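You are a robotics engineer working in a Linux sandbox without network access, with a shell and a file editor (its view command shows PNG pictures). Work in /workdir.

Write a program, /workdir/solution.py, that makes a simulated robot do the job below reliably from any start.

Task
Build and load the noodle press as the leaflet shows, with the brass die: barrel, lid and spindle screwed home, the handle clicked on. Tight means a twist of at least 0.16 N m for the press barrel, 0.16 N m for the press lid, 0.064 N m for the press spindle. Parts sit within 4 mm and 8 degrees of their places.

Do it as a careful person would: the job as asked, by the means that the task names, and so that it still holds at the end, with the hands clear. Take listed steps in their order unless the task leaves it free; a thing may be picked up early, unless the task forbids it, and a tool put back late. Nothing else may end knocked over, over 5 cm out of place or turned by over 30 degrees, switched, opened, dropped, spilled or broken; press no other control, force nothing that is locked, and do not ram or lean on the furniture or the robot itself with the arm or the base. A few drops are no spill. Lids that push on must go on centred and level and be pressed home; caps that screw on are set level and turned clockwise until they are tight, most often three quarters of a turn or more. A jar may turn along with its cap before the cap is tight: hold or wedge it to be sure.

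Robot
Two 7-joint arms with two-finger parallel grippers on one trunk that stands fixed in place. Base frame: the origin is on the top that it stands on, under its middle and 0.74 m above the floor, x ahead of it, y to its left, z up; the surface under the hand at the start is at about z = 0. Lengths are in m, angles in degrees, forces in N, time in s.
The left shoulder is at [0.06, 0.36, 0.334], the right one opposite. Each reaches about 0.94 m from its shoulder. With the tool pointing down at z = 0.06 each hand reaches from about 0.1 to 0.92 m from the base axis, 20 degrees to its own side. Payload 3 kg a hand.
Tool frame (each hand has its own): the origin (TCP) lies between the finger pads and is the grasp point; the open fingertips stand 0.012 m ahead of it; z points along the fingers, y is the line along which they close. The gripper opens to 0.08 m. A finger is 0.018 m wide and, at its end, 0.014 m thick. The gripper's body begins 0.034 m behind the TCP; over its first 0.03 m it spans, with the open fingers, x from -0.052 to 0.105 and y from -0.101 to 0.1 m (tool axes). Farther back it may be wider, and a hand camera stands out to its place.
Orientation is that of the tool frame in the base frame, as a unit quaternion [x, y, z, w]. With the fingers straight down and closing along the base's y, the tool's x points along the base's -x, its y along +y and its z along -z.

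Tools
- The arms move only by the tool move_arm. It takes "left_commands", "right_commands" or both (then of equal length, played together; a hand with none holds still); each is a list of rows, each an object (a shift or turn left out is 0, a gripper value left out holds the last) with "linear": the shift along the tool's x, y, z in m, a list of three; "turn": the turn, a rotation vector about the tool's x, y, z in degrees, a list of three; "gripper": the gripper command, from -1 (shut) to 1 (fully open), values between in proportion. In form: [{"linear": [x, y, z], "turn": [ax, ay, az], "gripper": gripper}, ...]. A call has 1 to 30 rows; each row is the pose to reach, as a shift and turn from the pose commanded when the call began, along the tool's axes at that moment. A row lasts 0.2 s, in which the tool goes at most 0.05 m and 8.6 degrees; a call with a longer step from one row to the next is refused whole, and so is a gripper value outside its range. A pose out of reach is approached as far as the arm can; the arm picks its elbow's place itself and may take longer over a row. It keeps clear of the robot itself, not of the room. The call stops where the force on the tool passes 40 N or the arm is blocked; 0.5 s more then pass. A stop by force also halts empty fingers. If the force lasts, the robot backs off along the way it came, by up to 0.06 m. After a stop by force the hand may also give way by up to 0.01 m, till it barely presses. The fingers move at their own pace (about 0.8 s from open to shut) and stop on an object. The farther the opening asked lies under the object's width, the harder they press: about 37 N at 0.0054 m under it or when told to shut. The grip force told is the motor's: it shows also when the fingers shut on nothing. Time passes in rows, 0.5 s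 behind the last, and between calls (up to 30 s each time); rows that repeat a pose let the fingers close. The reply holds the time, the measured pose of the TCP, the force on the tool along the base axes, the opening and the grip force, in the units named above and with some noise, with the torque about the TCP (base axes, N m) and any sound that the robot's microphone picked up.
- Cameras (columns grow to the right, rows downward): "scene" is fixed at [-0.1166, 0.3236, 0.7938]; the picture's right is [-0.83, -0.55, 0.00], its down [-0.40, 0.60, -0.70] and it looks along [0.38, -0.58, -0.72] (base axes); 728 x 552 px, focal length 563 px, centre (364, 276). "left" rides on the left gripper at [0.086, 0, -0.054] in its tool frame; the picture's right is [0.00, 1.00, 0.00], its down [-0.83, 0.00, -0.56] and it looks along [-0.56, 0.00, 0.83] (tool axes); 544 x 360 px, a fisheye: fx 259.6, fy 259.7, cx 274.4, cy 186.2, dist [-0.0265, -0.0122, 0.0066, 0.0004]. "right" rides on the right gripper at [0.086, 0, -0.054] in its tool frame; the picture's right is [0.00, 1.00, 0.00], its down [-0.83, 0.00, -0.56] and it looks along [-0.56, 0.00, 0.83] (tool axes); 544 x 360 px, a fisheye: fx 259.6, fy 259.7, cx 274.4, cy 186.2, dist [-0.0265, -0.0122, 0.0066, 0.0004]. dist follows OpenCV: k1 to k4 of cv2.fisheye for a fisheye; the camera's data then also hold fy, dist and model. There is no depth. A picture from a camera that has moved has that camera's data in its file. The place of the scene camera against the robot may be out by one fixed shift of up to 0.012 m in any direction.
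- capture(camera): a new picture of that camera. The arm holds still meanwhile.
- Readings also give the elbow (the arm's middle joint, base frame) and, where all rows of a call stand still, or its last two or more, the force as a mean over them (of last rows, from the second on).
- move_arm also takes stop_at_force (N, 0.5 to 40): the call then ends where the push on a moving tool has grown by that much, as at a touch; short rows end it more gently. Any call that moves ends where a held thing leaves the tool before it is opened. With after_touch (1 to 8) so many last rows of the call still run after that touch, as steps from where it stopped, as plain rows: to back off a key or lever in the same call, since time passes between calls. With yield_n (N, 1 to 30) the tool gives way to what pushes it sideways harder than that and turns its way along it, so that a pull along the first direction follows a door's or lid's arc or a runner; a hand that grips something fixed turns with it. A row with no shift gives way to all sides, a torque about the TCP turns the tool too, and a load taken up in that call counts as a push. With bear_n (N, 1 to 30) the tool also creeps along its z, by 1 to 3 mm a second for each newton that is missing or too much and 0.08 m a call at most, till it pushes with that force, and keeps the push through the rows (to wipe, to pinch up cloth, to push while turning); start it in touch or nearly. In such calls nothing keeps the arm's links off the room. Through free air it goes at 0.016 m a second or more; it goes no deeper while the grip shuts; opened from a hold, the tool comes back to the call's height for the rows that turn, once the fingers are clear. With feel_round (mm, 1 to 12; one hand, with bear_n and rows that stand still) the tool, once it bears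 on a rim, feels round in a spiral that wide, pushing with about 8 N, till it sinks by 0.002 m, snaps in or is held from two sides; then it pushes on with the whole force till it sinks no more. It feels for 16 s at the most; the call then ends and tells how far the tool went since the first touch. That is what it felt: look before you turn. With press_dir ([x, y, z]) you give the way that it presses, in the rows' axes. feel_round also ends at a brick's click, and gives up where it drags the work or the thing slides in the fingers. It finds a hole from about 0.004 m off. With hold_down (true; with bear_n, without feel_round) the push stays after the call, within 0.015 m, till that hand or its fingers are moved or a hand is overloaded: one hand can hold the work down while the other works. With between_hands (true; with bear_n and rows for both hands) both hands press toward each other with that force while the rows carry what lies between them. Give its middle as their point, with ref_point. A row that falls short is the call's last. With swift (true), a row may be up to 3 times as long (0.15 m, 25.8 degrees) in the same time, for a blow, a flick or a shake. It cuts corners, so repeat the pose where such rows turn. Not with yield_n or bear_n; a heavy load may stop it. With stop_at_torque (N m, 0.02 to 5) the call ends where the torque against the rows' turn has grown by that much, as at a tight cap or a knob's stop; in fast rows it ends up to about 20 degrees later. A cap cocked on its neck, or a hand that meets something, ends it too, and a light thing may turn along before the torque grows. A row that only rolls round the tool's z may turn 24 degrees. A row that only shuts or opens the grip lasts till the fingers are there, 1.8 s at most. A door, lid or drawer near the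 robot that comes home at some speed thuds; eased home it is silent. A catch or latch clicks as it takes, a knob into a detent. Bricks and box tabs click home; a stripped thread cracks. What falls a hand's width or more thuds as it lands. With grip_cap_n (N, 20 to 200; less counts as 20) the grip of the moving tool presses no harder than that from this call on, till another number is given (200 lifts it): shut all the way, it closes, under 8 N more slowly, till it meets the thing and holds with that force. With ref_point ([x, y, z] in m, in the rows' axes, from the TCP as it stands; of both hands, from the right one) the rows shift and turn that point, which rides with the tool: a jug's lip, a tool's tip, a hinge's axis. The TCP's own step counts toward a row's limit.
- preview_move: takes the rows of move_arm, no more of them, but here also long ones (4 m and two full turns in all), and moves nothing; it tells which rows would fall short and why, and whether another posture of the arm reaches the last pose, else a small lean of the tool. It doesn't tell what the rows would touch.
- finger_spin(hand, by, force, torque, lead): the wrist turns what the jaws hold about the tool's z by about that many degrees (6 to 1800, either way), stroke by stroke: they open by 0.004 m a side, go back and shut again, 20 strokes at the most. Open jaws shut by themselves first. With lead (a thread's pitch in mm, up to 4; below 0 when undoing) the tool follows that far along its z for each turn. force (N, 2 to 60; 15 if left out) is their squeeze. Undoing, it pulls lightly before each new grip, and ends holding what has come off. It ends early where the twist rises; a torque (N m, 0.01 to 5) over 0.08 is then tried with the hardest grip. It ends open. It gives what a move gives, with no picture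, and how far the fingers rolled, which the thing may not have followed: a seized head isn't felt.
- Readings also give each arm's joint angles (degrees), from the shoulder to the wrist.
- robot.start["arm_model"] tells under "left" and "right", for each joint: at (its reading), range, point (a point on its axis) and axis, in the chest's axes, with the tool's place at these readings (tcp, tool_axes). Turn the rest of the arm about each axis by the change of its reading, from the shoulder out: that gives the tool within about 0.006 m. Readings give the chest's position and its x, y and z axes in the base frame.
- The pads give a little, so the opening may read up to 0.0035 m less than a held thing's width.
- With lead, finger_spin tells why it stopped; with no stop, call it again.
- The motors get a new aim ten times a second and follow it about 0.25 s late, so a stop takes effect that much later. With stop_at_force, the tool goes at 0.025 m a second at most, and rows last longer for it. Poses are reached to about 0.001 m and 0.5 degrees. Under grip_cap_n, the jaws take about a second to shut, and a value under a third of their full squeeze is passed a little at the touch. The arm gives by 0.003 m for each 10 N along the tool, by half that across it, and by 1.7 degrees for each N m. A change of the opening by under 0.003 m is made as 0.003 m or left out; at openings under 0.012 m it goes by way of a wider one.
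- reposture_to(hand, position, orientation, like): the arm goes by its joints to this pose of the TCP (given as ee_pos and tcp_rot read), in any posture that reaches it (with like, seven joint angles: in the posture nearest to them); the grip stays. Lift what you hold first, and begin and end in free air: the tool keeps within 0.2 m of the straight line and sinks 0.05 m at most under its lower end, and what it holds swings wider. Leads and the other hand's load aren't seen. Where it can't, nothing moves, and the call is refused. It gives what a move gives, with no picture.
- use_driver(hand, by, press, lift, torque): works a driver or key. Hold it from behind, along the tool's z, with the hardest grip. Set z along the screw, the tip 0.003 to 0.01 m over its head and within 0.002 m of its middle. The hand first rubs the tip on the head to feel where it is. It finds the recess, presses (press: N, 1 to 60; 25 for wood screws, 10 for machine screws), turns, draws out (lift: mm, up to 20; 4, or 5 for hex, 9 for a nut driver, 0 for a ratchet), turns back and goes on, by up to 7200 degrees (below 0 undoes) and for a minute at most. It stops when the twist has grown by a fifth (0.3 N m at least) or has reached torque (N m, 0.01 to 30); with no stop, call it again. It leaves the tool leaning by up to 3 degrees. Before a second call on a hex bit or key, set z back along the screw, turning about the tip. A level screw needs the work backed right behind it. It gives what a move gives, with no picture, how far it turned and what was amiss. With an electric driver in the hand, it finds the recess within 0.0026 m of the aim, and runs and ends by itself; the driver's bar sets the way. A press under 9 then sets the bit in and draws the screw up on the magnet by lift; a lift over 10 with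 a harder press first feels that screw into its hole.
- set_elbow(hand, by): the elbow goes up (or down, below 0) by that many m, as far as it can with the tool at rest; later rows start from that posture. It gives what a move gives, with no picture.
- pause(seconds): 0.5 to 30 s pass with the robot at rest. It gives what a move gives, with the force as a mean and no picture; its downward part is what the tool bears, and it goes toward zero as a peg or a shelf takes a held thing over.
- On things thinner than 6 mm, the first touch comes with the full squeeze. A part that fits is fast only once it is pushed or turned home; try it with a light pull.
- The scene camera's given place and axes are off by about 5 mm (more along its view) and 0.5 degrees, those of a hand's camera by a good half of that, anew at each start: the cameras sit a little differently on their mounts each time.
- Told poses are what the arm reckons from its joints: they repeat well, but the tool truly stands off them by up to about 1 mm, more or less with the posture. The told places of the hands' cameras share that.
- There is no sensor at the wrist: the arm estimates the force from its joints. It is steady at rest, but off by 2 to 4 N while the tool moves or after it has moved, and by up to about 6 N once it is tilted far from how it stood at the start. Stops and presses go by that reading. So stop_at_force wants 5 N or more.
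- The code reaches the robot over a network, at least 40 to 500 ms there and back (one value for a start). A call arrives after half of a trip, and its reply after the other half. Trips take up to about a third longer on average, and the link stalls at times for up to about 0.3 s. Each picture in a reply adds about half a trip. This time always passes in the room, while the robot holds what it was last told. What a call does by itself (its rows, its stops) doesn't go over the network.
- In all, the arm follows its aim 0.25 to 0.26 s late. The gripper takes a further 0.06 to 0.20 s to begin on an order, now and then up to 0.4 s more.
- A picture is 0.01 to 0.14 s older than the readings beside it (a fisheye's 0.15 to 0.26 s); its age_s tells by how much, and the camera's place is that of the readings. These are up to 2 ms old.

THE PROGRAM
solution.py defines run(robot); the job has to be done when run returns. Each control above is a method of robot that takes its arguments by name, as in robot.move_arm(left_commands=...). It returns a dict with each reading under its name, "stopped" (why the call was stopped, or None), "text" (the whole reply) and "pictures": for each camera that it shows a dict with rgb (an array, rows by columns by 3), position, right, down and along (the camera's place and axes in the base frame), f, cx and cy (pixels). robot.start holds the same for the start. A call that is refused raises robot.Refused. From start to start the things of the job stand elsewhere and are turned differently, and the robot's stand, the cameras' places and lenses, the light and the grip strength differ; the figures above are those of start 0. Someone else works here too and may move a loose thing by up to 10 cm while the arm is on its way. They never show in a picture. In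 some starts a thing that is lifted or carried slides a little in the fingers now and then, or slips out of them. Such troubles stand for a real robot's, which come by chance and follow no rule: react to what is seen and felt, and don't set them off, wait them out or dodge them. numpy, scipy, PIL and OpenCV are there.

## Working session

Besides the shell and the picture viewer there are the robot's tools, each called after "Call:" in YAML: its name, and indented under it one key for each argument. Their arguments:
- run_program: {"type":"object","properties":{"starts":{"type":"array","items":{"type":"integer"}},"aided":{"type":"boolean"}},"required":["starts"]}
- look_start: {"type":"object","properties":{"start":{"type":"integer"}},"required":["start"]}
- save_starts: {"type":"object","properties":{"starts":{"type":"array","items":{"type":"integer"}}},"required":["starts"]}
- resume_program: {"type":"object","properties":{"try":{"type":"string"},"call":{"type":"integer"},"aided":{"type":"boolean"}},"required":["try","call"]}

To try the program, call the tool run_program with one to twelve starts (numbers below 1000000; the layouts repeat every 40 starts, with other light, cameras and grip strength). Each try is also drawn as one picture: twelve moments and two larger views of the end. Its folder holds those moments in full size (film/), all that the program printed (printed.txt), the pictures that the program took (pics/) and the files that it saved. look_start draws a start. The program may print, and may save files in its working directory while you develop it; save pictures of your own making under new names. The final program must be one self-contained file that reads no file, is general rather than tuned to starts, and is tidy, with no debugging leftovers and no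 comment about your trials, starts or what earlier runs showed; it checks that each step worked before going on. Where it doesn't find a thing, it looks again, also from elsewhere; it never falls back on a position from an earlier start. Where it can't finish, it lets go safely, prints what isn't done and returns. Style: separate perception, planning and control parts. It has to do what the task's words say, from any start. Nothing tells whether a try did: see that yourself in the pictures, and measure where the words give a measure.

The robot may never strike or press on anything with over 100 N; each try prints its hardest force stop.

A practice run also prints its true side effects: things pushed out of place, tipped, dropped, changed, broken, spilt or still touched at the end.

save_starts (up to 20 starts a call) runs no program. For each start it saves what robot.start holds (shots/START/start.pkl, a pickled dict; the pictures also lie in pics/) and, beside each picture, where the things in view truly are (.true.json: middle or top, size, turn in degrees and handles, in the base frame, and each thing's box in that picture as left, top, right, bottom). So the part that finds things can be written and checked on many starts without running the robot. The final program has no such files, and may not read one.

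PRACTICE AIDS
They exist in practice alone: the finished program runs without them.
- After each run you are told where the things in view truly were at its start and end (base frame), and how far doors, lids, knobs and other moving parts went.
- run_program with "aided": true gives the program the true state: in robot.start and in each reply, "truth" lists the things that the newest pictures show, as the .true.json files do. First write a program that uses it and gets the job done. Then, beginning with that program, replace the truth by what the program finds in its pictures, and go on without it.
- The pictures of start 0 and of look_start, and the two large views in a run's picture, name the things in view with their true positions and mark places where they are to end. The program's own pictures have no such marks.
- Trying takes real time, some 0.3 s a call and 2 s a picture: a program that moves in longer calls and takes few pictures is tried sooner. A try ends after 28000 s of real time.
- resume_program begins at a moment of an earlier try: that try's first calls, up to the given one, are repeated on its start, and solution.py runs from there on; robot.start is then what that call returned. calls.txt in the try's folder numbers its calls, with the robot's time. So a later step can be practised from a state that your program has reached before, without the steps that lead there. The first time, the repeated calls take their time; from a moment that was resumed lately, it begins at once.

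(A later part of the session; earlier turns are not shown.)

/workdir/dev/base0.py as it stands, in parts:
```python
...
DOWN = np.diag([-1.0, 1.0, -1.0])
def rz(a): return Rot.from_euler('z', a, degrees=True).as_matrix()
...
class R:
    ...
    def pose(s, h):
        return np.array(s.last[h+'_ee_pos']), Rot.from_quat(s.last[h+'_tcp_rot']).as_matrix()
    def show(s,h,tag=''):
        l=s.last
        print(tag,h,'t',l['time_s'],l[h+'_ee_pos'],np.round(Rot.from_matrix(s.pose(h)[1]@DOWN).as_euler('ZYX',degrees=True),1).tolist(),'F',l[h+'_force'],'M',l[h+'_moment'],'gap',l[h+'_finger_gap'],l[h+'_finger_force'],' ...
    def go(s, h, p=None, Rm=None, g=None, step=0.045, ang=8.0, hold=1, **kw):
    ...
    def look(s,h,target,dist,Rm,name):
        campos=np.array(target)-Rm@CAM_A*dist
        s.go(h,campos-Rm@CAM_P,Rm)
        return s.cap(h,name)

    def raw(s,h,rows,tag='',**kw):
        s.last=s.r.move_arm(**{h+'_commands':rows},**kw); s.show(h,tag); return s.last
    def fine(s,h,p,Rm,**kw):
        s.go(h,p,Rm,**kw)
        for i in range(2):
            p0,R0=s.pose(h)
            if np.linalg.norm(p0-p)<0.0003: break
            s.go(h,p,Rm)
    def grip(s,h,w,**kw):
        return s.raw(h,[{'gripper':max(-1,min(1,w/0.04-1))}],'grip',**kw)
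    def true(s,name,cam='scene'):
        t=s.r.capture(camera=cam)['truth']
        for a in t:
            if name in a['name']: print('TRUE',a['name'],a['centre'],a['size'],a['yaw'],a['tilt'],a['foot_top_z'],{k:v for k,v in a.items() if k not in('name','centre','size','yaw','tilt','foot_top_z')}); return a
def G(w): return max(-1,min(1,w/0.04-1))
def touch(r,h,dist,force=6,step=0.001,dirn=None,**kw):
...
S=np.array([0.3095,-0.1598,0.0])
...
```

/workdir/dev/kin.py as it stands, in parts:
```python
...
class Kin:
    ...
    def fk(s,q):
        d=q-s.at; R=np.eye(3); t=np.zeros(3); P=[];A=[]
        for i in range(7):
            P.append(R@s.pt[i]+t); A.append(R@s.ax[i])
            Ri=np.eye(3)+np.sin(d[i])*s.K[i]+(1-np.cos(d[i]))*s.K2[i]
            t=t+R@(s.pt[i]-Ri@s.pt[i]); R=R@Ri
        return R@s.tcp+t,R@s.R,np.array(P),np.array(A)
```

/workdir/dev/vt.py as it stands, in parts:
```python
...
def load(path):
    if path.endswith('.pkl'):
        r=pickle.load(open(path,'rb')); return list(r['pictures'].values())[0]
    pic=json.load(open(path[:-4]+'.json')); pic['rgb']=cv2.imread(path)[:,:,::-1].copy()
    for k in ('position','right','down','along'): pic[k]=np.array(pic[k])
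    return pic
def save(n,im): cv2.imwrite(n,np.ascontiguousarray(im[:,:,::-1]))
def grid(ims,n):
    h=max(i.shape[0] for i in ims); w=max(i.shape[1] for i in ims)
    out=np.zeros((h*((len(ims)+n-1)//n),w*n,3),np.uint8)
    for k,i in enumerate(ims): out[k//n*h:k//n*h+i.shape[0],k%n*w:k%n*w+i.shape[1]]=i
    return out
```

View /workdir/v/a.png

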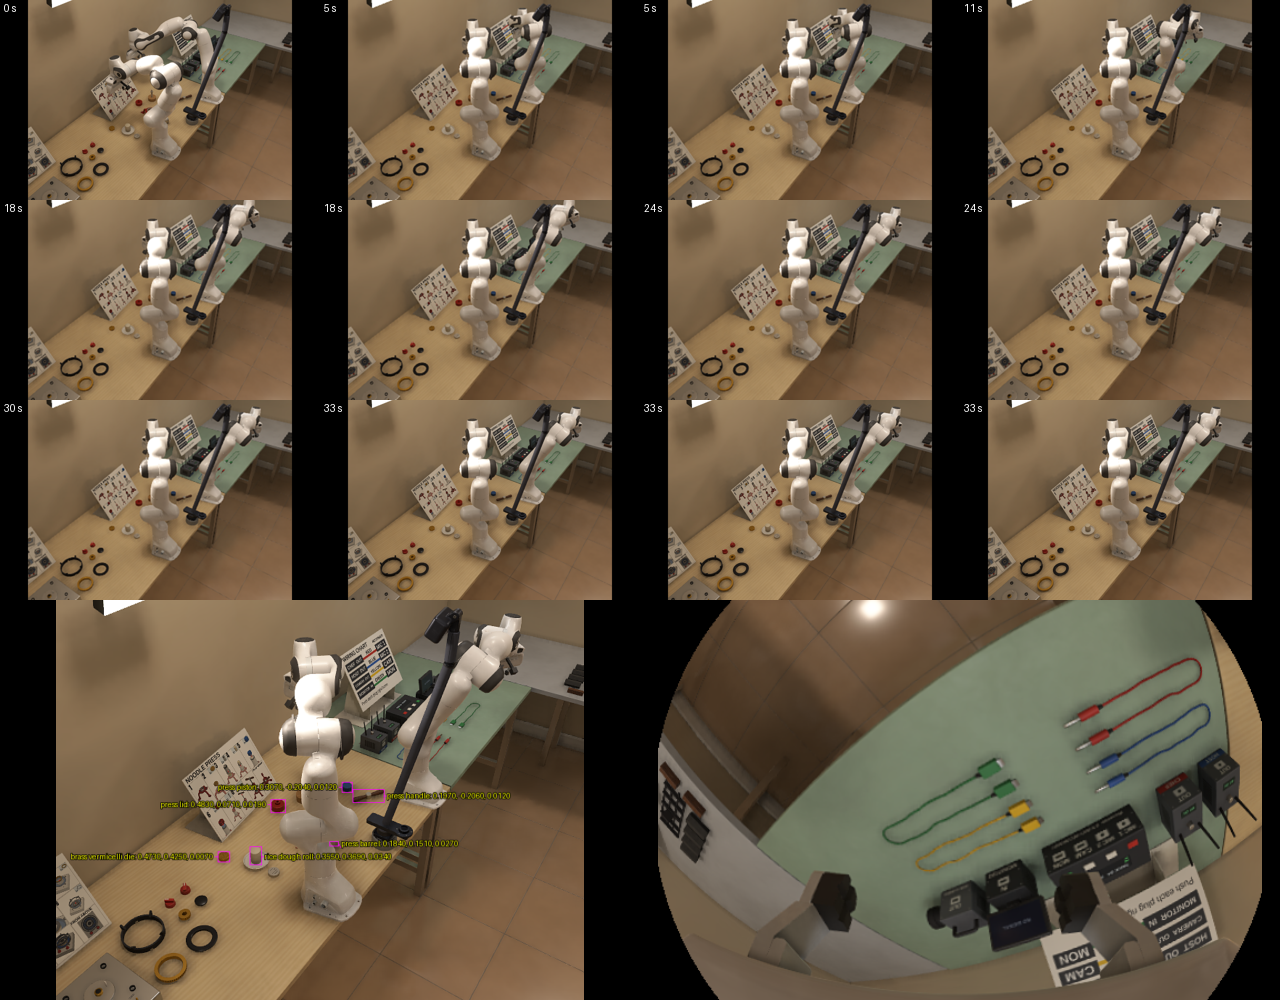

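```bash
cd /workdir; ls; ls dev runs; cat dev/base0.py; cat dev/kin.py; cat dev/vt.py
```

```text
dev
pics
runs
shots
solution.py
start0
v
dev:
base0.py
fit0.py
kin.py
t1.py
vt.py

runs:
002_start0
003_start0
004_start0
005_start0
006_start0
007_start0
008_start0
009_start0
010_start0
011_start10
import numpy as np, cv2, pickle, json
from scipy.spatial.transform import Rotation as Rot

DOWN = np.diag([-1.0, 1.0, -1.0])
def rz(a): return Rot.from_euler('z', a, degrees=True).as_matrix()
def ry(a): return Rot.from_euler('y', a, degrees=True).as_matrix()
def rx(a): return Rot.from_euler('x', a, degrees=True).as_matrix()
CAM_P = np.array([0.086,0,-0.054]); CAM_A=np.array([-0.563,0,0.8265])
class R:
    def __init__(s, robot):
        s.r = robot; s.last = robot.start; s.n=0
    def pose(s, h):
        return np.array(s.last[h+'_ee_pos']), Rot.from_quat(s.last[h+'_tcp_rot']).as_matrix()
    def show(s,h,tag=''):
        l=s.last
        print(tag,h,'t',l['time_s'],l[h+'_ee_pos'],np.round(Rot.from_matrix(s.pose(h)[1]@DOWN).as_euler('ZYX',degrees=True),1).tolist(),'F',l[h+'_force'],'M',l[h+'_moment'],'gap',l[h+'_finger_gap'],l[h+'_finger_force'],'STOP',(l['stopped'] or '')[:200],{k:v for k,v in l.items() if not k.startswith(('left_','right_','chest')) and 'joints allow' not in k and not k.startswith('stopped') and k not in('stops so far','text','time_s','truth','pictures','arm_model')})
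    def go(s, h, p=None, Rm=None, g=None, step=0.045, ang=8.0, hold=1, **kw):
        p0,R0=s.pose(h)
        p=p0 if p is None else np.array(p,float); Rm=R0 if Rm is None else Rm
        rv=Rot.from_matrix(R0.T@Rm).as_rotvec()
        n=max(1,int(np.ceil(max(np.linalg.norm(p-p0)/step,np.degrees(np.linalg.norm(rv))/ang))))
        if n+hold>30:
            s.go(h,p0+(p-p0)*0.5,R0@Rot.from_rotvec(rv*0.5).as_matrix(),g,step,ang,hold,**kw)
            if s.last['stopped']: return s.last
            return s.go(h,p,Rm,g,step,ang,hold,**kw)
        rows=[]
        for i in range(1,n+1):
            row={'linear':(R0.T@(p-p0)*i/n).tolist(),'turn':(np.degrees(rv)*i/n).tolist()}
            if g is not None: row['gripper']=g
            rows.append(row)
        rows+=[rows[-1]]*hold
        s.last=s.r.move_arm(**{h+'_commands':rows},**kw)
        if s.last['stopped']: s.show(h)
        return s.last
    def cap(s,c,name=None):
        r=s.r.capture(camera=c)
        pic=r['pictures'][c]
        if name:
            cv2.imwrite(name+'.png',pic['rgb'][:,:,::-1])
            pickle.dump(r,open(name+'.pkl','wb'))
        return r
    def look(s,h,target,dist,Rm,name):
        campos=np.array(target)-Rm@CAM_A*dist
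        s.go(h,campos-Rm@CAM_P,Rm)
        return s.cap(h,name)

    def raw(s,h,rows,tag='',**kw):
        s.last=s.r.move_arm(**{h+'_commands':rows},**kw); s.show(h,tag); return s.last
    def fine(s,h,p,Rm,**kw):
        s.go(h,p,Rm,**kw)
        for i in range(2):
            p0,R0=s.pose(h)
            if np.linalg.norm(p0-p)<0.0003: break
            s.go(h,p,Rm)
    def grip(s,h,w,**kw):
        return s.raw(h,[{'gripper':max(-1,min(1,w/0.04-1))}],'grip',**kw)
    def true(s,name,cam='scene'):
        t=s.r.capture(camera=cam)['truth']
        for a in t:
            if name in a['name']: print('TRUE',a['name'],a['centre'],a['size'],a['yaw'],a['tilt'],a['foot_top_z'],{k:v for k,v in a.items() if k not in('name','centre','size','yaw','tilt','foot_top_z')}); return a
def G(w): return max(-1,min(1,w/0.04-1))
def touch(r,h,dist,force=6,step=0.001,dirn=None,**kw):
    p0,R0=r.pose(h); d=R0.T@np.array([0,0,-1.0]) if dirn is None else np.array(dirn,float)
    done=0
    while done<dist-1e-6:
        n=min(30,int(np.ceil((dist-done)/step)))
        x=r.raw(h,[{'linear':(d*step*i).tolist()} for i in range(1,n+1)],'touch',stop_at_force=force,**kw)
        if x['stopped']: return True
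        done+=n*step
    return False
S=np.array([0.3095,-0.1598,0.0])

def spin(r,h,**kw):
    r.last=r.r.finger_spin(hand=h,**kw); r.show(h,'spin'); print('   q',r.last[h+'_joint angles']); return r.last
import numpy as np
from scipy.spatial.transform import Rotation as Rot
def skew(a): return np.array([[0,-a[2],a[1]],[a[2],0,-a[0]],[-a[1],a[0],0]])
class Kin:
    def __init__(s, start, h):
        m=start['arm_model'][h]; c=np.array(start['chest position'])
        s.at=np.radians(m['at']); s.lim=np.radians(m['range']); s.pt=np.array(m['point'])+c
        s.ax=np.array(m['axis']); s.ax/=np.linalg.norm(s.ax,axis=1)[:,None]
        s.tcp=np.array(m['tcp'])+c; s.R=Rot.from_matrix(np.array(m['tool_axes']).T).as_matrix()
        s.K=np.array([skew(a) for a in s.ax]); s.K2=s.K@s.K
    def fk(s,q):
        d=q-s.at; R=np.eye(3); t=np.zeros(3); P=[];A=[]
        for i in range(7):
            P.append(R@s.pt[i]+t); A.append(R@s.ax[i])
            Ri=np.eye(3)+np.sin(d[i])*s.K[i]+(1-np.cos(d[i]))*s.K2[i]
            t=t+R@(s.pt[i]-Ri@s.pt[i]); R=R@Ri
        return R@s.tcp+t,R@s.R,np.array(P),np.array(A)
import cv2, numpy as np, pickle, json, glob
def proj(pic,P):
    P=np.asarray(P,float); d=P-np.asarray(pic['position'])
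    x=d@np.asarray(pic['right']); y=d@np.asarray(pic['down']); z=d@np.asarray(pic['along'])
    if pic.get('model')=='fisheye':
        r=np.hypot(x,y)+1e-12; th=np.arctan2(r,z); k=pic['dist']; t2=th*th
        td=th*(1+t2*(k[0]+t2*(k[1]+t2*(k[2]+t2*k[3]))))
        return np.stack([pic['cx']+pic['f']*td*x/r,pic['cy']+pic['fy']*td*y/r],-1)
    return np.stack([pic['cx']+pic['f']*x/z,pic['cy']+pic['f']*y/z],-1)
def plane(pic,o,u,v,nu,nv,res):
    a=(np.arange(nu)-nu/2+.5)*res; b=(np.arange(nv)-nv/2+.5)*res
    P=np.asarray(o)+a[None,:,None]*np.asarray(u)+b[:,None,None]*np.asarray(v)
    q=proj(pic,P).astype(np.float32)
    return cv2.remap(pic['rgb'],q[...,0],q[...,1],cv2.INTER_CUBIC)
def load(path):
    if path.endswith('.pkl'):
        r=pickle.load(open(path,'rb')); return list(r['pictures'].values())[0]
    pic=json.load(open(path[:-4]+'.json')); pic['rgb']=cv2.imread(path)[:,:,::-1].copy()
    for k in ('position','right','down','along'): pic[k]=np.array(pic[k])
    return pic
def save(n,im): cv2.imwrite(n,np.ascontiguousarray(im[:,:,::-1]))
def grid(ims,n):
    h=max(i.shape[0] for i in ims); w=max(i.shape[1] for i in ims)
    out=np.zeros((h*((len(ims)+n-1)//n),w*n,3),np.uint8)
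    for k,i in enumerate(ims): out[k//n*h:k//n*h+i.shape[0],k%n*w:k%n*w+i.shape[1]]=i
    return out
```

```bash
cd /workdir; cat dev/fit0.py; cat dev/t1.py; tail -30 runs/009_start0/calls.txt; cat shots/0/pics/000_scene.true.json | head -120
```

```text
import sys; sys.path.insert(0,'/workdir/dev')
import numpy as np, cv2
from vt import *
from scipy.spatial.transform import Rotation as Rot
from scipy.optimize import least_squares
np.set_printoptions(precision=4,suppress=True,linewidth=160)
def corrected(pic,c):
    R=np.stack([pic['right'],pic['down'],pic['along']],1); R=Rot.from_matrix(R).as_matrix()
    p=dict(pic); p['position']=pic['position']+R@c[:3]; R=R@Rot.from_rotvec(c[3:6]).as_matrix()
    p['right'],p['down'],p['along']=R.T
    return p
def lin(pic):
    if 'lin' not in pic: pic['lin']=cv2.GaussianBlur((pic['rgb'].astype(np.float32)/255)**1.0,(0,0),0.6)
    return pic['lin']
def edges(pic,p,n,w,feat=None):
    s=np.arange(-w-1,w+1.01,0.5); q=(p[:,None]+s[None,:,None]*n[:,None]).astype(np.float32)
    im=lin(pic)
    v=cv2.remap(im,q[...,0],q[...,1],cv2.INTER_CUBIC,borderMode=cv2.BORDER_REPLICATE)
    if feat is not None: v=feat(v)
    g=np.linalg.norm(v[:,2:]-v[:,:-2],axis=-1); s=s[1:-1]
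    k=np.argmax(g[:,1:-1],1)+1; i=np.arange(len(p)); a,b,c=g[i,k-1],g[i,k],g[i,k+1]
    ok=(b>=a)&(b>=c)
    off=s[k]+0.5*np.clip(0.5*(a-c)/np.minimum(a-2*b+c,-1e-9),-1,1)
    return p+off[:,None]*n,b*ok
def circ(c,r,z,ph): return np.stack([c[0]+r*np.cos(ph),c[1]+r*np.sin(ph),z+0*ph],-1)
def draw(pic,pts,f=4,cols=None):
    im=cv2.resize(pic['rgb'],None,fx=f,fy=f,interpolation=cv2.INTER_CUBIC)
    for j,p in enumerate(pts):
        for u,v in p: cv2.circle(im,(int(round((u+.5)*f-.5)),int(round((v+.5)*f-.5))),1,[(0,255,0),(255,255,0),(0,255,255),(255,0,255)][j%4],-1)
    return im
from fit0 import *
d='runs/003_start0/'
names=[f'st{i}{a}' for i in range(5) for a in 'ab']+['sttop','stside']
pics=[load(d+n+'.pkl') for n in names]
# x: cam6, cx,cy, zneck,rneck, zpt,zpb,rp
x=np.array([0,0,0,0,0,0,0.31,-0.16,0.068,0.0255,0.060,0.050,0.042])
def model(x,pic,az,dph=0):
    pc=corrected(pic,x[:6]); out=[]
    ph=np.radians(np.arange(0,360,4.0)); rel=np.cos(ph-az)
    leg=np.abs((np.degrees(ph)+60)%120-60)<16
    out.append(circ(x[6:8],x[9],x[8],ph[rel<0.2]+dph))
    out.append(circ(x[6:8],x[12],x[10],ph[(rel<0.15)&~leg&(rel>-0.6)]+dph))
    out.append(circ(x[6:8],x[12],x[11],ph[(rel>0.6)&~leg]+dph))
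    return proj(pc,np.vstack(out))
az=[np.arctan2(p['position'][1]+0.16,p['position'][0]-0.31) for p in pics]
for w in [12,8,5,3,2,2,1.5]:
    obs=[]
    for p,a in zip(pics,az):
        u=model(x,p,a); t=model(x,p,a,1e-3)-u; t/=np.linalg.norm(t,axis=1)[:,None]; n=t[:,::-1]*[1,-1]
        e,s=edges(p,u,n,w,lambda v:(v[...,:1]-v[...,1:2])/(v.sum(-1,keepdims=True)+.05)); obs.append((e,n,s>0.01))
    def res(x): return np.concatenate([(((model(x,p,a)-e)*n).sum(1))[ok] for p,a,(e,n,ok) in zip(pics[:10]+pics[11:],az[:10]+az[11:],obs[:10]+obs[11:])])
    r=least_squares(res,x,loss='cauchy',f_scale=w/4,x_scale=[1e-3]*13); x=r.x
    print(w,x*1000,np.median(np.abs(r.fun)))
np.save('v/x3.npy',x)
ims=[draw(pics[i],[model(x,pics[i],az[i]),obs[i][0]],3)[200:900,450:1200] for i in (0,1,3,7,10,11)]
save('v/a.png',grid(ims,3))
245 401.1 s move_arm
246 402.3 s move_arm
247 405.4 s move_arm
248 406.7 s pause
249 407.9 s move_arm
250 409.0 s move_arm
251 412.2 s move_arm
252 413.4 s pause
253 414.6 s move_arm
254 414.9 s capture
255 416.1 s move_arm
256 417.4 s move_arm
257 418.5 s move_arm
258 420.1 s move_arm
259 420.4 s capture
260 422.3 s move_arm
261 422.5 s capture
262 424.8 s move_arm
263 426.0 s move_arm
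264 427.2 s move_arm
265 428.3 s move_arm
266 428.6 s capture
267 429.0 s capture
268 433.9 s move_arm
269 434.1 s capture
270 434.5 s capture
271 436.0 s move_arm
272 436.3 s capture
273 437.8 s move_arm
274 438.1 s capture
{"time_s": 0.0, "things": [{"name": "brass vermicelli die", "centre": [0.134, 0.054, 0.007], "size": [0.044, 0.044, 0.014], "yaw": -128.0, "tilt": 0, "foot_top_z": [0.0, 0.014], "box": [307, 456, 338, 489]}, {"name": "rice dough roll", "centre": [0.38, 0.066, 0.034], "size": [0.041, 0.041, 0.06], "yaw": 111.0, "tilt": 0, "foot_top_z": [0.004, 0.064], "box": [172, 364, 206, 406]}, {"name": "press piston", "centre": [0.14, -0.108, 0.012], "size": [0.044, 0.044, 0.024], "yaw": 167.0, "tilt": 0, "foot_top_z": [0.0, 0.024], "box": [366, 372, 394, 403]}, {"name": "press barrel", "centre": [0.367, -0.062, 0.027], "size": [0.058, 0.058, 0.092], "yaw": 86.0, "tilt": 93, "foot_top_z": [-0.004, 0.059], "box": [221, 306, 283, 367]}, {"name": "press lid", "centre": [0.225, -0.331, 0.019], "size": [0.058, 0.058, 0.037], "yaw": 156.0, "tilt": 0, "foot_top_z": [0.0, 0.037], "box": [390, 265, 422, 297]}, {"name": "press spindle", "centre": [0.353, -0.299, 0.056], "size": [0.02, 0.023, 0.1], "yaw": -58.0, "tilt": 0, "foot_top_z": [0.006, 0.106], "box": [332, 226, 345, 261]}, {"name": "press handle", "centre": [0.439, -0.402, 0.012], "size": [0.148, 0.026, 0.023], "yaw": 172.0, "tilt": 0, "foot_top_z": [0.0, 0.023], "box": [308, 202, 364, 239]}, {"name": "leaflet", "centre": [0.583, -0.124, 0.133], "size": [0.42, 0.193, 0.265], "yaw": -91.0, "tilt": 0, "foot_top_z": [0.0, 0.265], "box": [64, 96, 298, 374]}, {"name": "dough saucer", "centre": [0.38, 0.066, 0.007], "size": [0.1, 0.098, 0.013], "yaw": 111.0, "tilt": 0, "foot_top_z": [0.0, 0.013], "box": [160, 367, 224, 422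]}, {"name": "spindle block", "centre": [0.353, -0.299, 0.015], "size": [0.07, 0.07, 0.03], "yaw": 122.0, "tilt": 0, "foot_top_z": [0.0, 0.03], "box": [321, 245, 358, 282]}]}
```

View /workdir/start0/pics/000_scene.png

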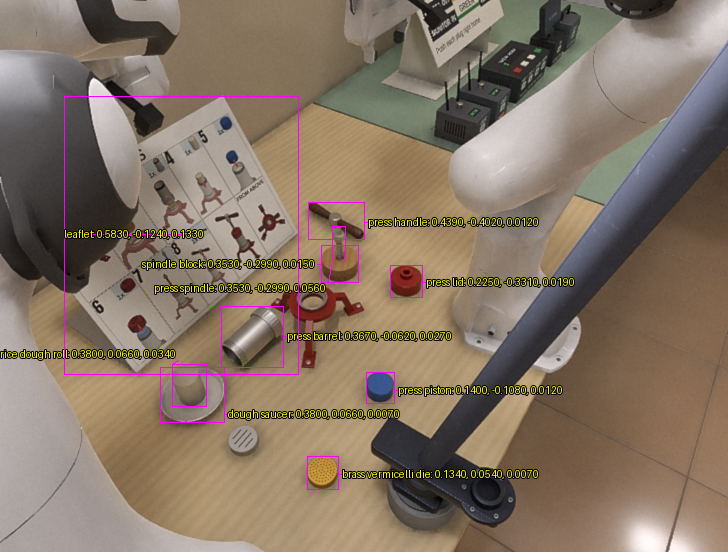

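```bash
cd /workdir; ls runs/002_start0 runs/003_start0 runs/010_start0; cat runs/010_start0/printed.txt | tail -30
```

```text
runs/002_start0:
barrel.pkl
barrel.png
calls.txt
die.pkl
die.png
dough.pkl
dough.png
film
film.png
handle.pkl
handle.png
l0.pkl
l0.png
leaf0.pkl
leaf0.png
leaf1.pkl
leaf1.png
leaf2.pkl
leaf2.png
leaf3.pkl
leaf3.png
leaf4.pkl
leaf4.png
leaf5.pkl
leaf5.png
lid.pkl
lid.png
pics
piston.pkl
piston.png
printed.txt
scene.pkl
scene.png
solution.py
spindle.pkl
spindle.png
stand.pkl
stand.png

runs/003_start0:
calls.txt
film
film.png
lid0.pkl
lid0.png
lidtop.pkl
lidtop.png
pics
pis0.pkl
pis0.png
printed.txt
solution.py
sp0.pkl
sp0.png
sp1.pkl
sp1.png
sp2.pkl
sp2.png
spside.pkl
spside.png
sptop.pkl
sptop.png
st0a.pkl
st0a.png
st0b.pkl
st0b.png
st1a.pkl
st1a.png
st1b.pkl
st1b.png
st2a.pkl
st2a.png
st2b.pkl
st2b.png
st3a.pkl
st3a.png
st3b.pkl
st3b.png
st4a.pkl
st4a.png
st4b.pkl
st4b.png
stside.pkl
stside.png
sttop.pkl
sttop.png

runs/010_start0:
b0.pkl
b0.png
b1.pkl
b1.png
b2.pkl
b2.png
b3.pkl
b3.png
b4.pkl
b4.png
b5.pkl
b5.png
calls.txt
film
film.png
pics
printed.txt
solution.py
grip left t 447.2 [0.1401, -0.1084, 0.0271] [179.9, 0.2, -0.2] F [-2.0, -2.7, -1.1] M [0.2, -0.27, -0.02] gap 0.0424 37.1 STOP  {}
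touch left t 456.6 [0.3098, -0.1595, 0.1796] [-89.8, 0.1, 0.1] F [0.7, -2.4, 0.9] M [0.28, -0.29, -0.02] gap 0.0424 36.7 STOP stopped in row 11 (left hand): the force on the tool changed by as much as was asked; the commanded pose now lies on the row's line, as far along as the tool got {}
TRUE press piston [0.309, -0.159, 0.165] [0.044, 0.044, 0.024] -103.0 0 [0.152, 0.177] {}
grip left t 458.1 [0.3089, -0.1601, 0.1784] [-89.8, 0.2, 0.0] F [0.3, -2.2, 0.0] M [0.22, -0.16, -0.02] gap 0.0605 0.0 STOP  {}
TRUE press piston [0.311, -0.161, 0.159] [0.044, 0.044, 0.024] -102.0 15 [0.139, 0.178] {}
0 it found no way there; nothing moved
90 it found no way there; nothing moved
-90 it found no way there; nothing moved
180 it found no way there; nothing moved
every row is in reach
[-49.3, -27.5, 2.0, 143.7, 1.2, 63.8, -48.0]
[51.1, -12.5, 0.1, 137.6, 0.0, 54.8, -38.9]
 left t 473.2 [0.2641, -0.229, 0.2997] [-90.0, -0.2, 0.0] F [0.6, -0.9, -0.4] M [-0.04, 0.09, 0.06] gap 0.0799 0.0 STOP  {'left hand out of reach, approached as far as the arm can': 'row 6 (row 6: the arm would meet the other arm; short by 0.021 m and 0.0 degrees)'}
 left t 474.1 [0.2648, -0.2299, 0.2985] [-90.0, -0.2, 0.0] F [-0.7, -1.0, -0.2] M [-0.09, -0.31, 0.02] gap 0.0799 0.0 STOP  {'left hand out of reach, approached as far as the arm can': 'row 1 (row 1: the arm would meet the other arm; short by 0.04 m and 0.0 degrees)'}
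 left t 475.6 [0.2647, -0.2299, 0.2985] [-90.0, -0.2, 0.0] F [-0.6, -1.0, -0.1] M [-0.08, -0.3, 0.02] gap 0.0799 0.1 STOP  {'left hand out of reach, approached as far as the arm can': 'row 1 (row 1: the arm would meet the other arm; short by 0.042 m and 0.0 degrees)'}
grip left t 477.3 [0.2647, -0.2299, 0.2984] [-90.0, -0.2, 0.0] F [-0.7, -0.9, -0.1] M [-0.09, -0.31, 0.02] gap 0.0 25.6 STOP  {}
TRUE press lid [0.225, -0.331, 0.019] [0.058, 0.058, 0.037] 156.0 0 [0.0, 0.037] {}
TRUE press lid [0.225, -0.331, 0.019] [0.058, 0.058, 0.037] 156.0 0 [0.0, 0.037] {}
touch left t 490.1 [0.3096, -0.16, 0.1869] [-0.0, 0.2, -0.1] F [1.0, -0.7, 1.5] M [-0.05, -0.02, 0.21] gap 0.0 25.1 STOP stopped in row 13 (left hand): the force on the tool changed by as much as was asked; the commanded pose now lies on the row's line, as far along as the tool got {}
TRUE press lid [0.225, -0.331, 0.019] [0.058, 0.058, 0.037] 156.0 0 [0.0, 0.037] {}
spin left t 493.3 [0.3096, -0.16, 0.187] [-0.0, 0.2, -0.1] F [1.0, -0.7, 1.4] M [-0.03, -0.02, 0.21] gap 0.0 24.8 STOP the jaws are shut, and hold nothing {'fingers rolled': 0.0, 'strokes': 0}
   q [64.4, 15.6, -0.1, 120.9, 0.3, 43.4, 64.0]
TRUE press lid [0.225, -0.331, 0.019] [0.058, 0.058, 0.037] 156.0 0 [0.0, 0.037] {}
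spin left t 495.9 [0.3096, -0.16, 0.187] [-0.0, 0.2, -0.1] F [1.1, -0.5, 1.4] M [-0.04, -0.01, 0.21] gap 0.0 25.3 STOP the jaws are shut, and hold nothing {'fingers rolled': 0.0, 'strokes': 0}
   q [64.4, 15.6, -0.1, 120.9, 0.3, 43.4, 64.0]
TRUE press lid [0.225, -0.331, 0.019] [0.058, 0.058, 0.037] 156.0 0 [0.0, 0.037] {}
```

```bash
cd /workdir; python3 -c "
import sys; sys.path.insert(0,'dev')
from vt import *
ims=[load('runs/002_start0/%s.pkl'%n)['rgb'] for n in ['leaf3','leaf4','leaf5','handle']]+[load('runs/003_start0/%s.pkl'%n)['rgb'] for n in ['spside','lid0']]
save('v/a.png',cv2.resize(grid(ims,2),None,fx=1.5,fy=1.5,interpolation=cv2.INTER_CUBIC))
"
```

```text
(no output)
```

View /workdir/v/a.png

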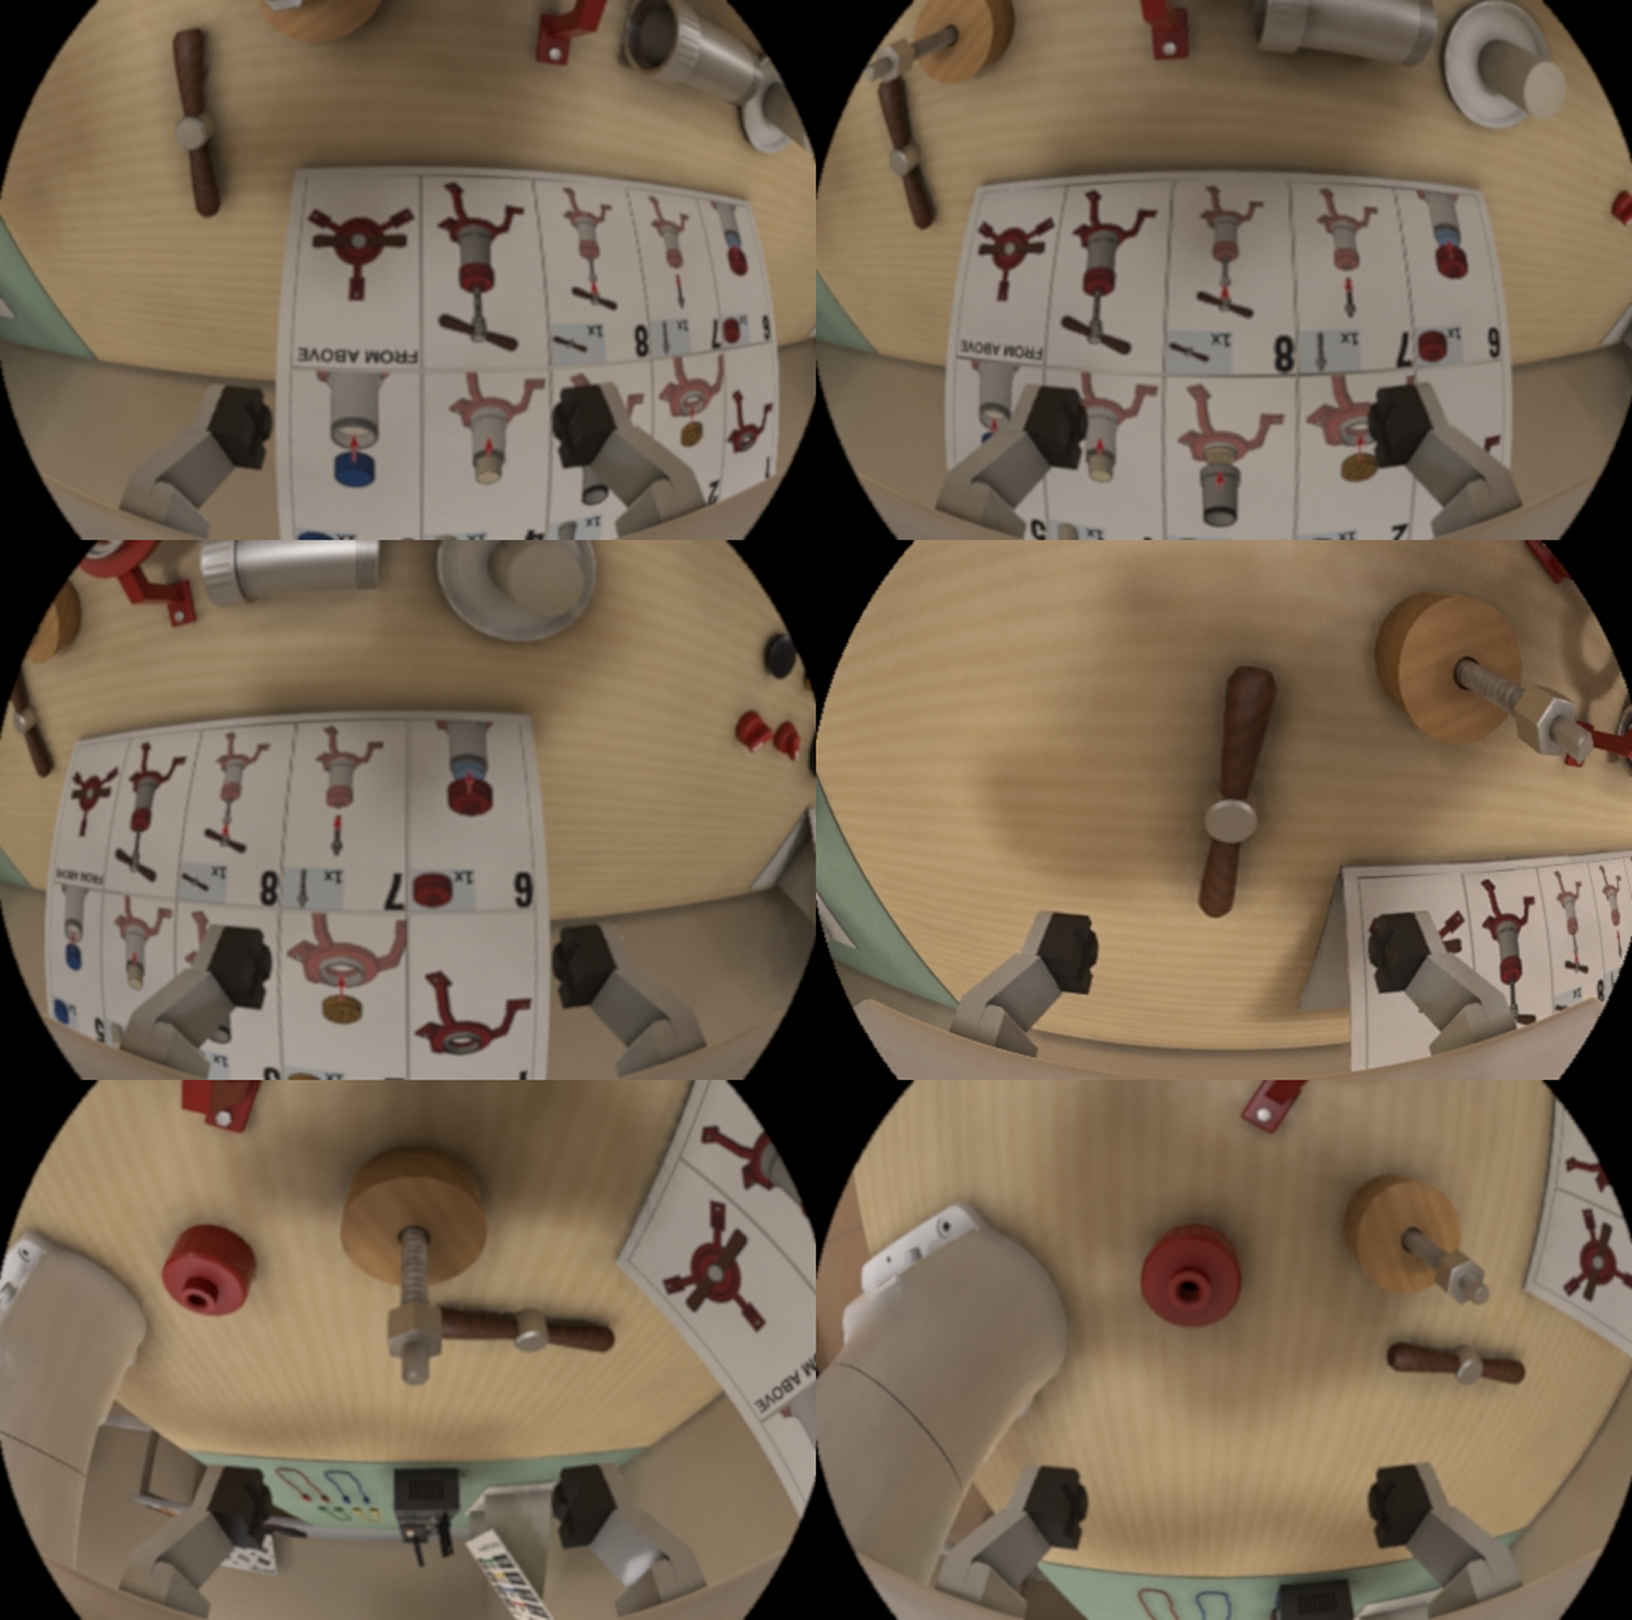

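```bash
cd /workdir; cat dev/base0.py > solution.py; cat dev/kin.py >> solution.py; cat >> solution.py <<'EOF'

def run(robot):
    r=R(robot); r.last=robot.pause(0.5); h='left'
    st=pickle.load(open('/workdir/shots/0/start.pkl','rb'))
    kr=Kin(st,'right')
    q=np.radians([0,-30,-90,110,-30,70,-45]); p,Rm,_,_=kr.fk(q)
    try:
        r.last=robot.reposture_to(hand='right',position=p.tolist(),orientation=Rot.from_matrix(Rm).as_quat().tolist(),like=np.degrees(q).tolist()); r.show('right','park'); print(r.last['right_joint angles'])
    except robot.Refused as e: print('refused',e)
    # piston
    Rp=rz(180)@DOWN
    r.go(h,[0.31,-0.16,0.25]); r.go(h,[0.14,-0.108,0.2],rz(-179)@DOWN,g=G(0.062))
    r.fine(h,np.array([0.14,-0.108,0.06]),rz(-179)@DOWN)
    r.fine(h,np.array([0.14,-0.108,0.0285]),rz(-179)@DOWN)
    r.grip(h,0.0,grip_cap_n=30)
    r.go(h,[0.14,-0.108,0.22]); r.true('piston')
    Rm=rz(-90)@DOWN
    r.go(h,[S[0]+0.0012,S[1],0.22],Rm)
    r.fine(h,np.array([S[0]+0.0012,S[1],0.188]),Rm); r.show(h); r.true('piston')
    touch(r,h,0.02); r.true('piston')
    r.raw(h,[{}]*3,'feel',bear_n=6,feel_round=3); r.true('piston'); r.true('dough')
    print(r.last['text'])
    r.grip(h,0.07,grip_cap_n=200); r.go(h,[S[0],S[1],0.25]); r.true('piston'); r.true('dough')
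    r.look(h,[S[0],S[1],0.16],0.15,Rm,'pis_in')
    # lid
    for yaw in (-90,-120,-150,180):
        p0,R0=r.pose(h); R1=rz(yaw)@DOWN
        rows=[{'linear':(R0.T@(np.array([0.225,-0.331,z])-p0)).tolist(),'turn':np.degrees(Rot.from_matrix(R0.T@R1).as_rotvec()).tolist()} for z in (0.22,0.1,0.025)]
        print(yaw,robot.preview_move(left_commands=rows)['text'][:400])
EOF
```

```text
(no output)
```

Call:
resume_program:
  try: "009_start0"
  call: 273
  aided: true

```text
start 0: the program crashed; ended at 438 s after 0 calls; force stops 0; side effects: none; picture: runs/012_start0/film.png
truly, at the start (base frame, m): brass vermicelli die middle [0.134, 0.054, 0.007], turned -128.0 degrees; rice dough roll middle [0.38, 0.066, 0.034], turned 111.0 degrees; press piston middle [0.14, -0.108, 0.012], turned 167.0 degrees; press barrel middle [0.367, -0.062, 0.027], turned 86.0 degrees; press lid middle [0.225, -0.331, 0.019], turned 156.0 degrees; press spindle middle [0.353, -0.299, 0.056], turned -58.0 degrees; press handle middle [0.439, -0.402, 0.012], turned 172.0 degrees; leaflet middle [0.583, -0.124, 0.133], turned -91.0 degrees; dough saucer middle [0.38, 0.066, 0.007], turned 111.0 degrees; spindle block middle [0.353, -0.299, 0.015], turned 122.0 degrees
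truly, at the end (base frame, m): rice dough roll middle [0.308, -0.159, 0.111], turned 110.0 degrees; press piston middle [0.14, -0.108, 0.012], turned 167.0 degrees; press barrel middle [0.31, -0.16, 0.108], turned -173.0 degrees; press lid middle [0.225, -0.331, 0.019], turned 156.0 degrees; press spindle middle [0.353, -0.299, 0.056], turned -58.0 degrees; press handle middle [0.439, -0.402, 0.012], turned 172.0 degrees; spindle block middle [0.353, -0.299, 0.015], turned 122.0 degrees; leaflet middle [0.583, -0.124, 0.133], turned -91.0 degrees; dough saucer middle [0.38, 0.066, 0.007], turned 111.0 degrees; steel ribbon die middle [0.26, 0.08, 0.007], turned -90.0 degrees
Traceback (most recent call last):
  File "solution.py", line 94, in run
    r=R(robot); r.last=robot.pause(0.5); h='left'
                       ~~~~~~~~~~~^^^^^
TypeError: Robot.__getattr__.<locals>.call() takes 0 positional arguments but 1 was given
```

```bash
cd /workdir; sed -i 's/robot.pause(0.5)/robot.pause(seconds=0.5)/' solution.py
```

```text
(no output)
```

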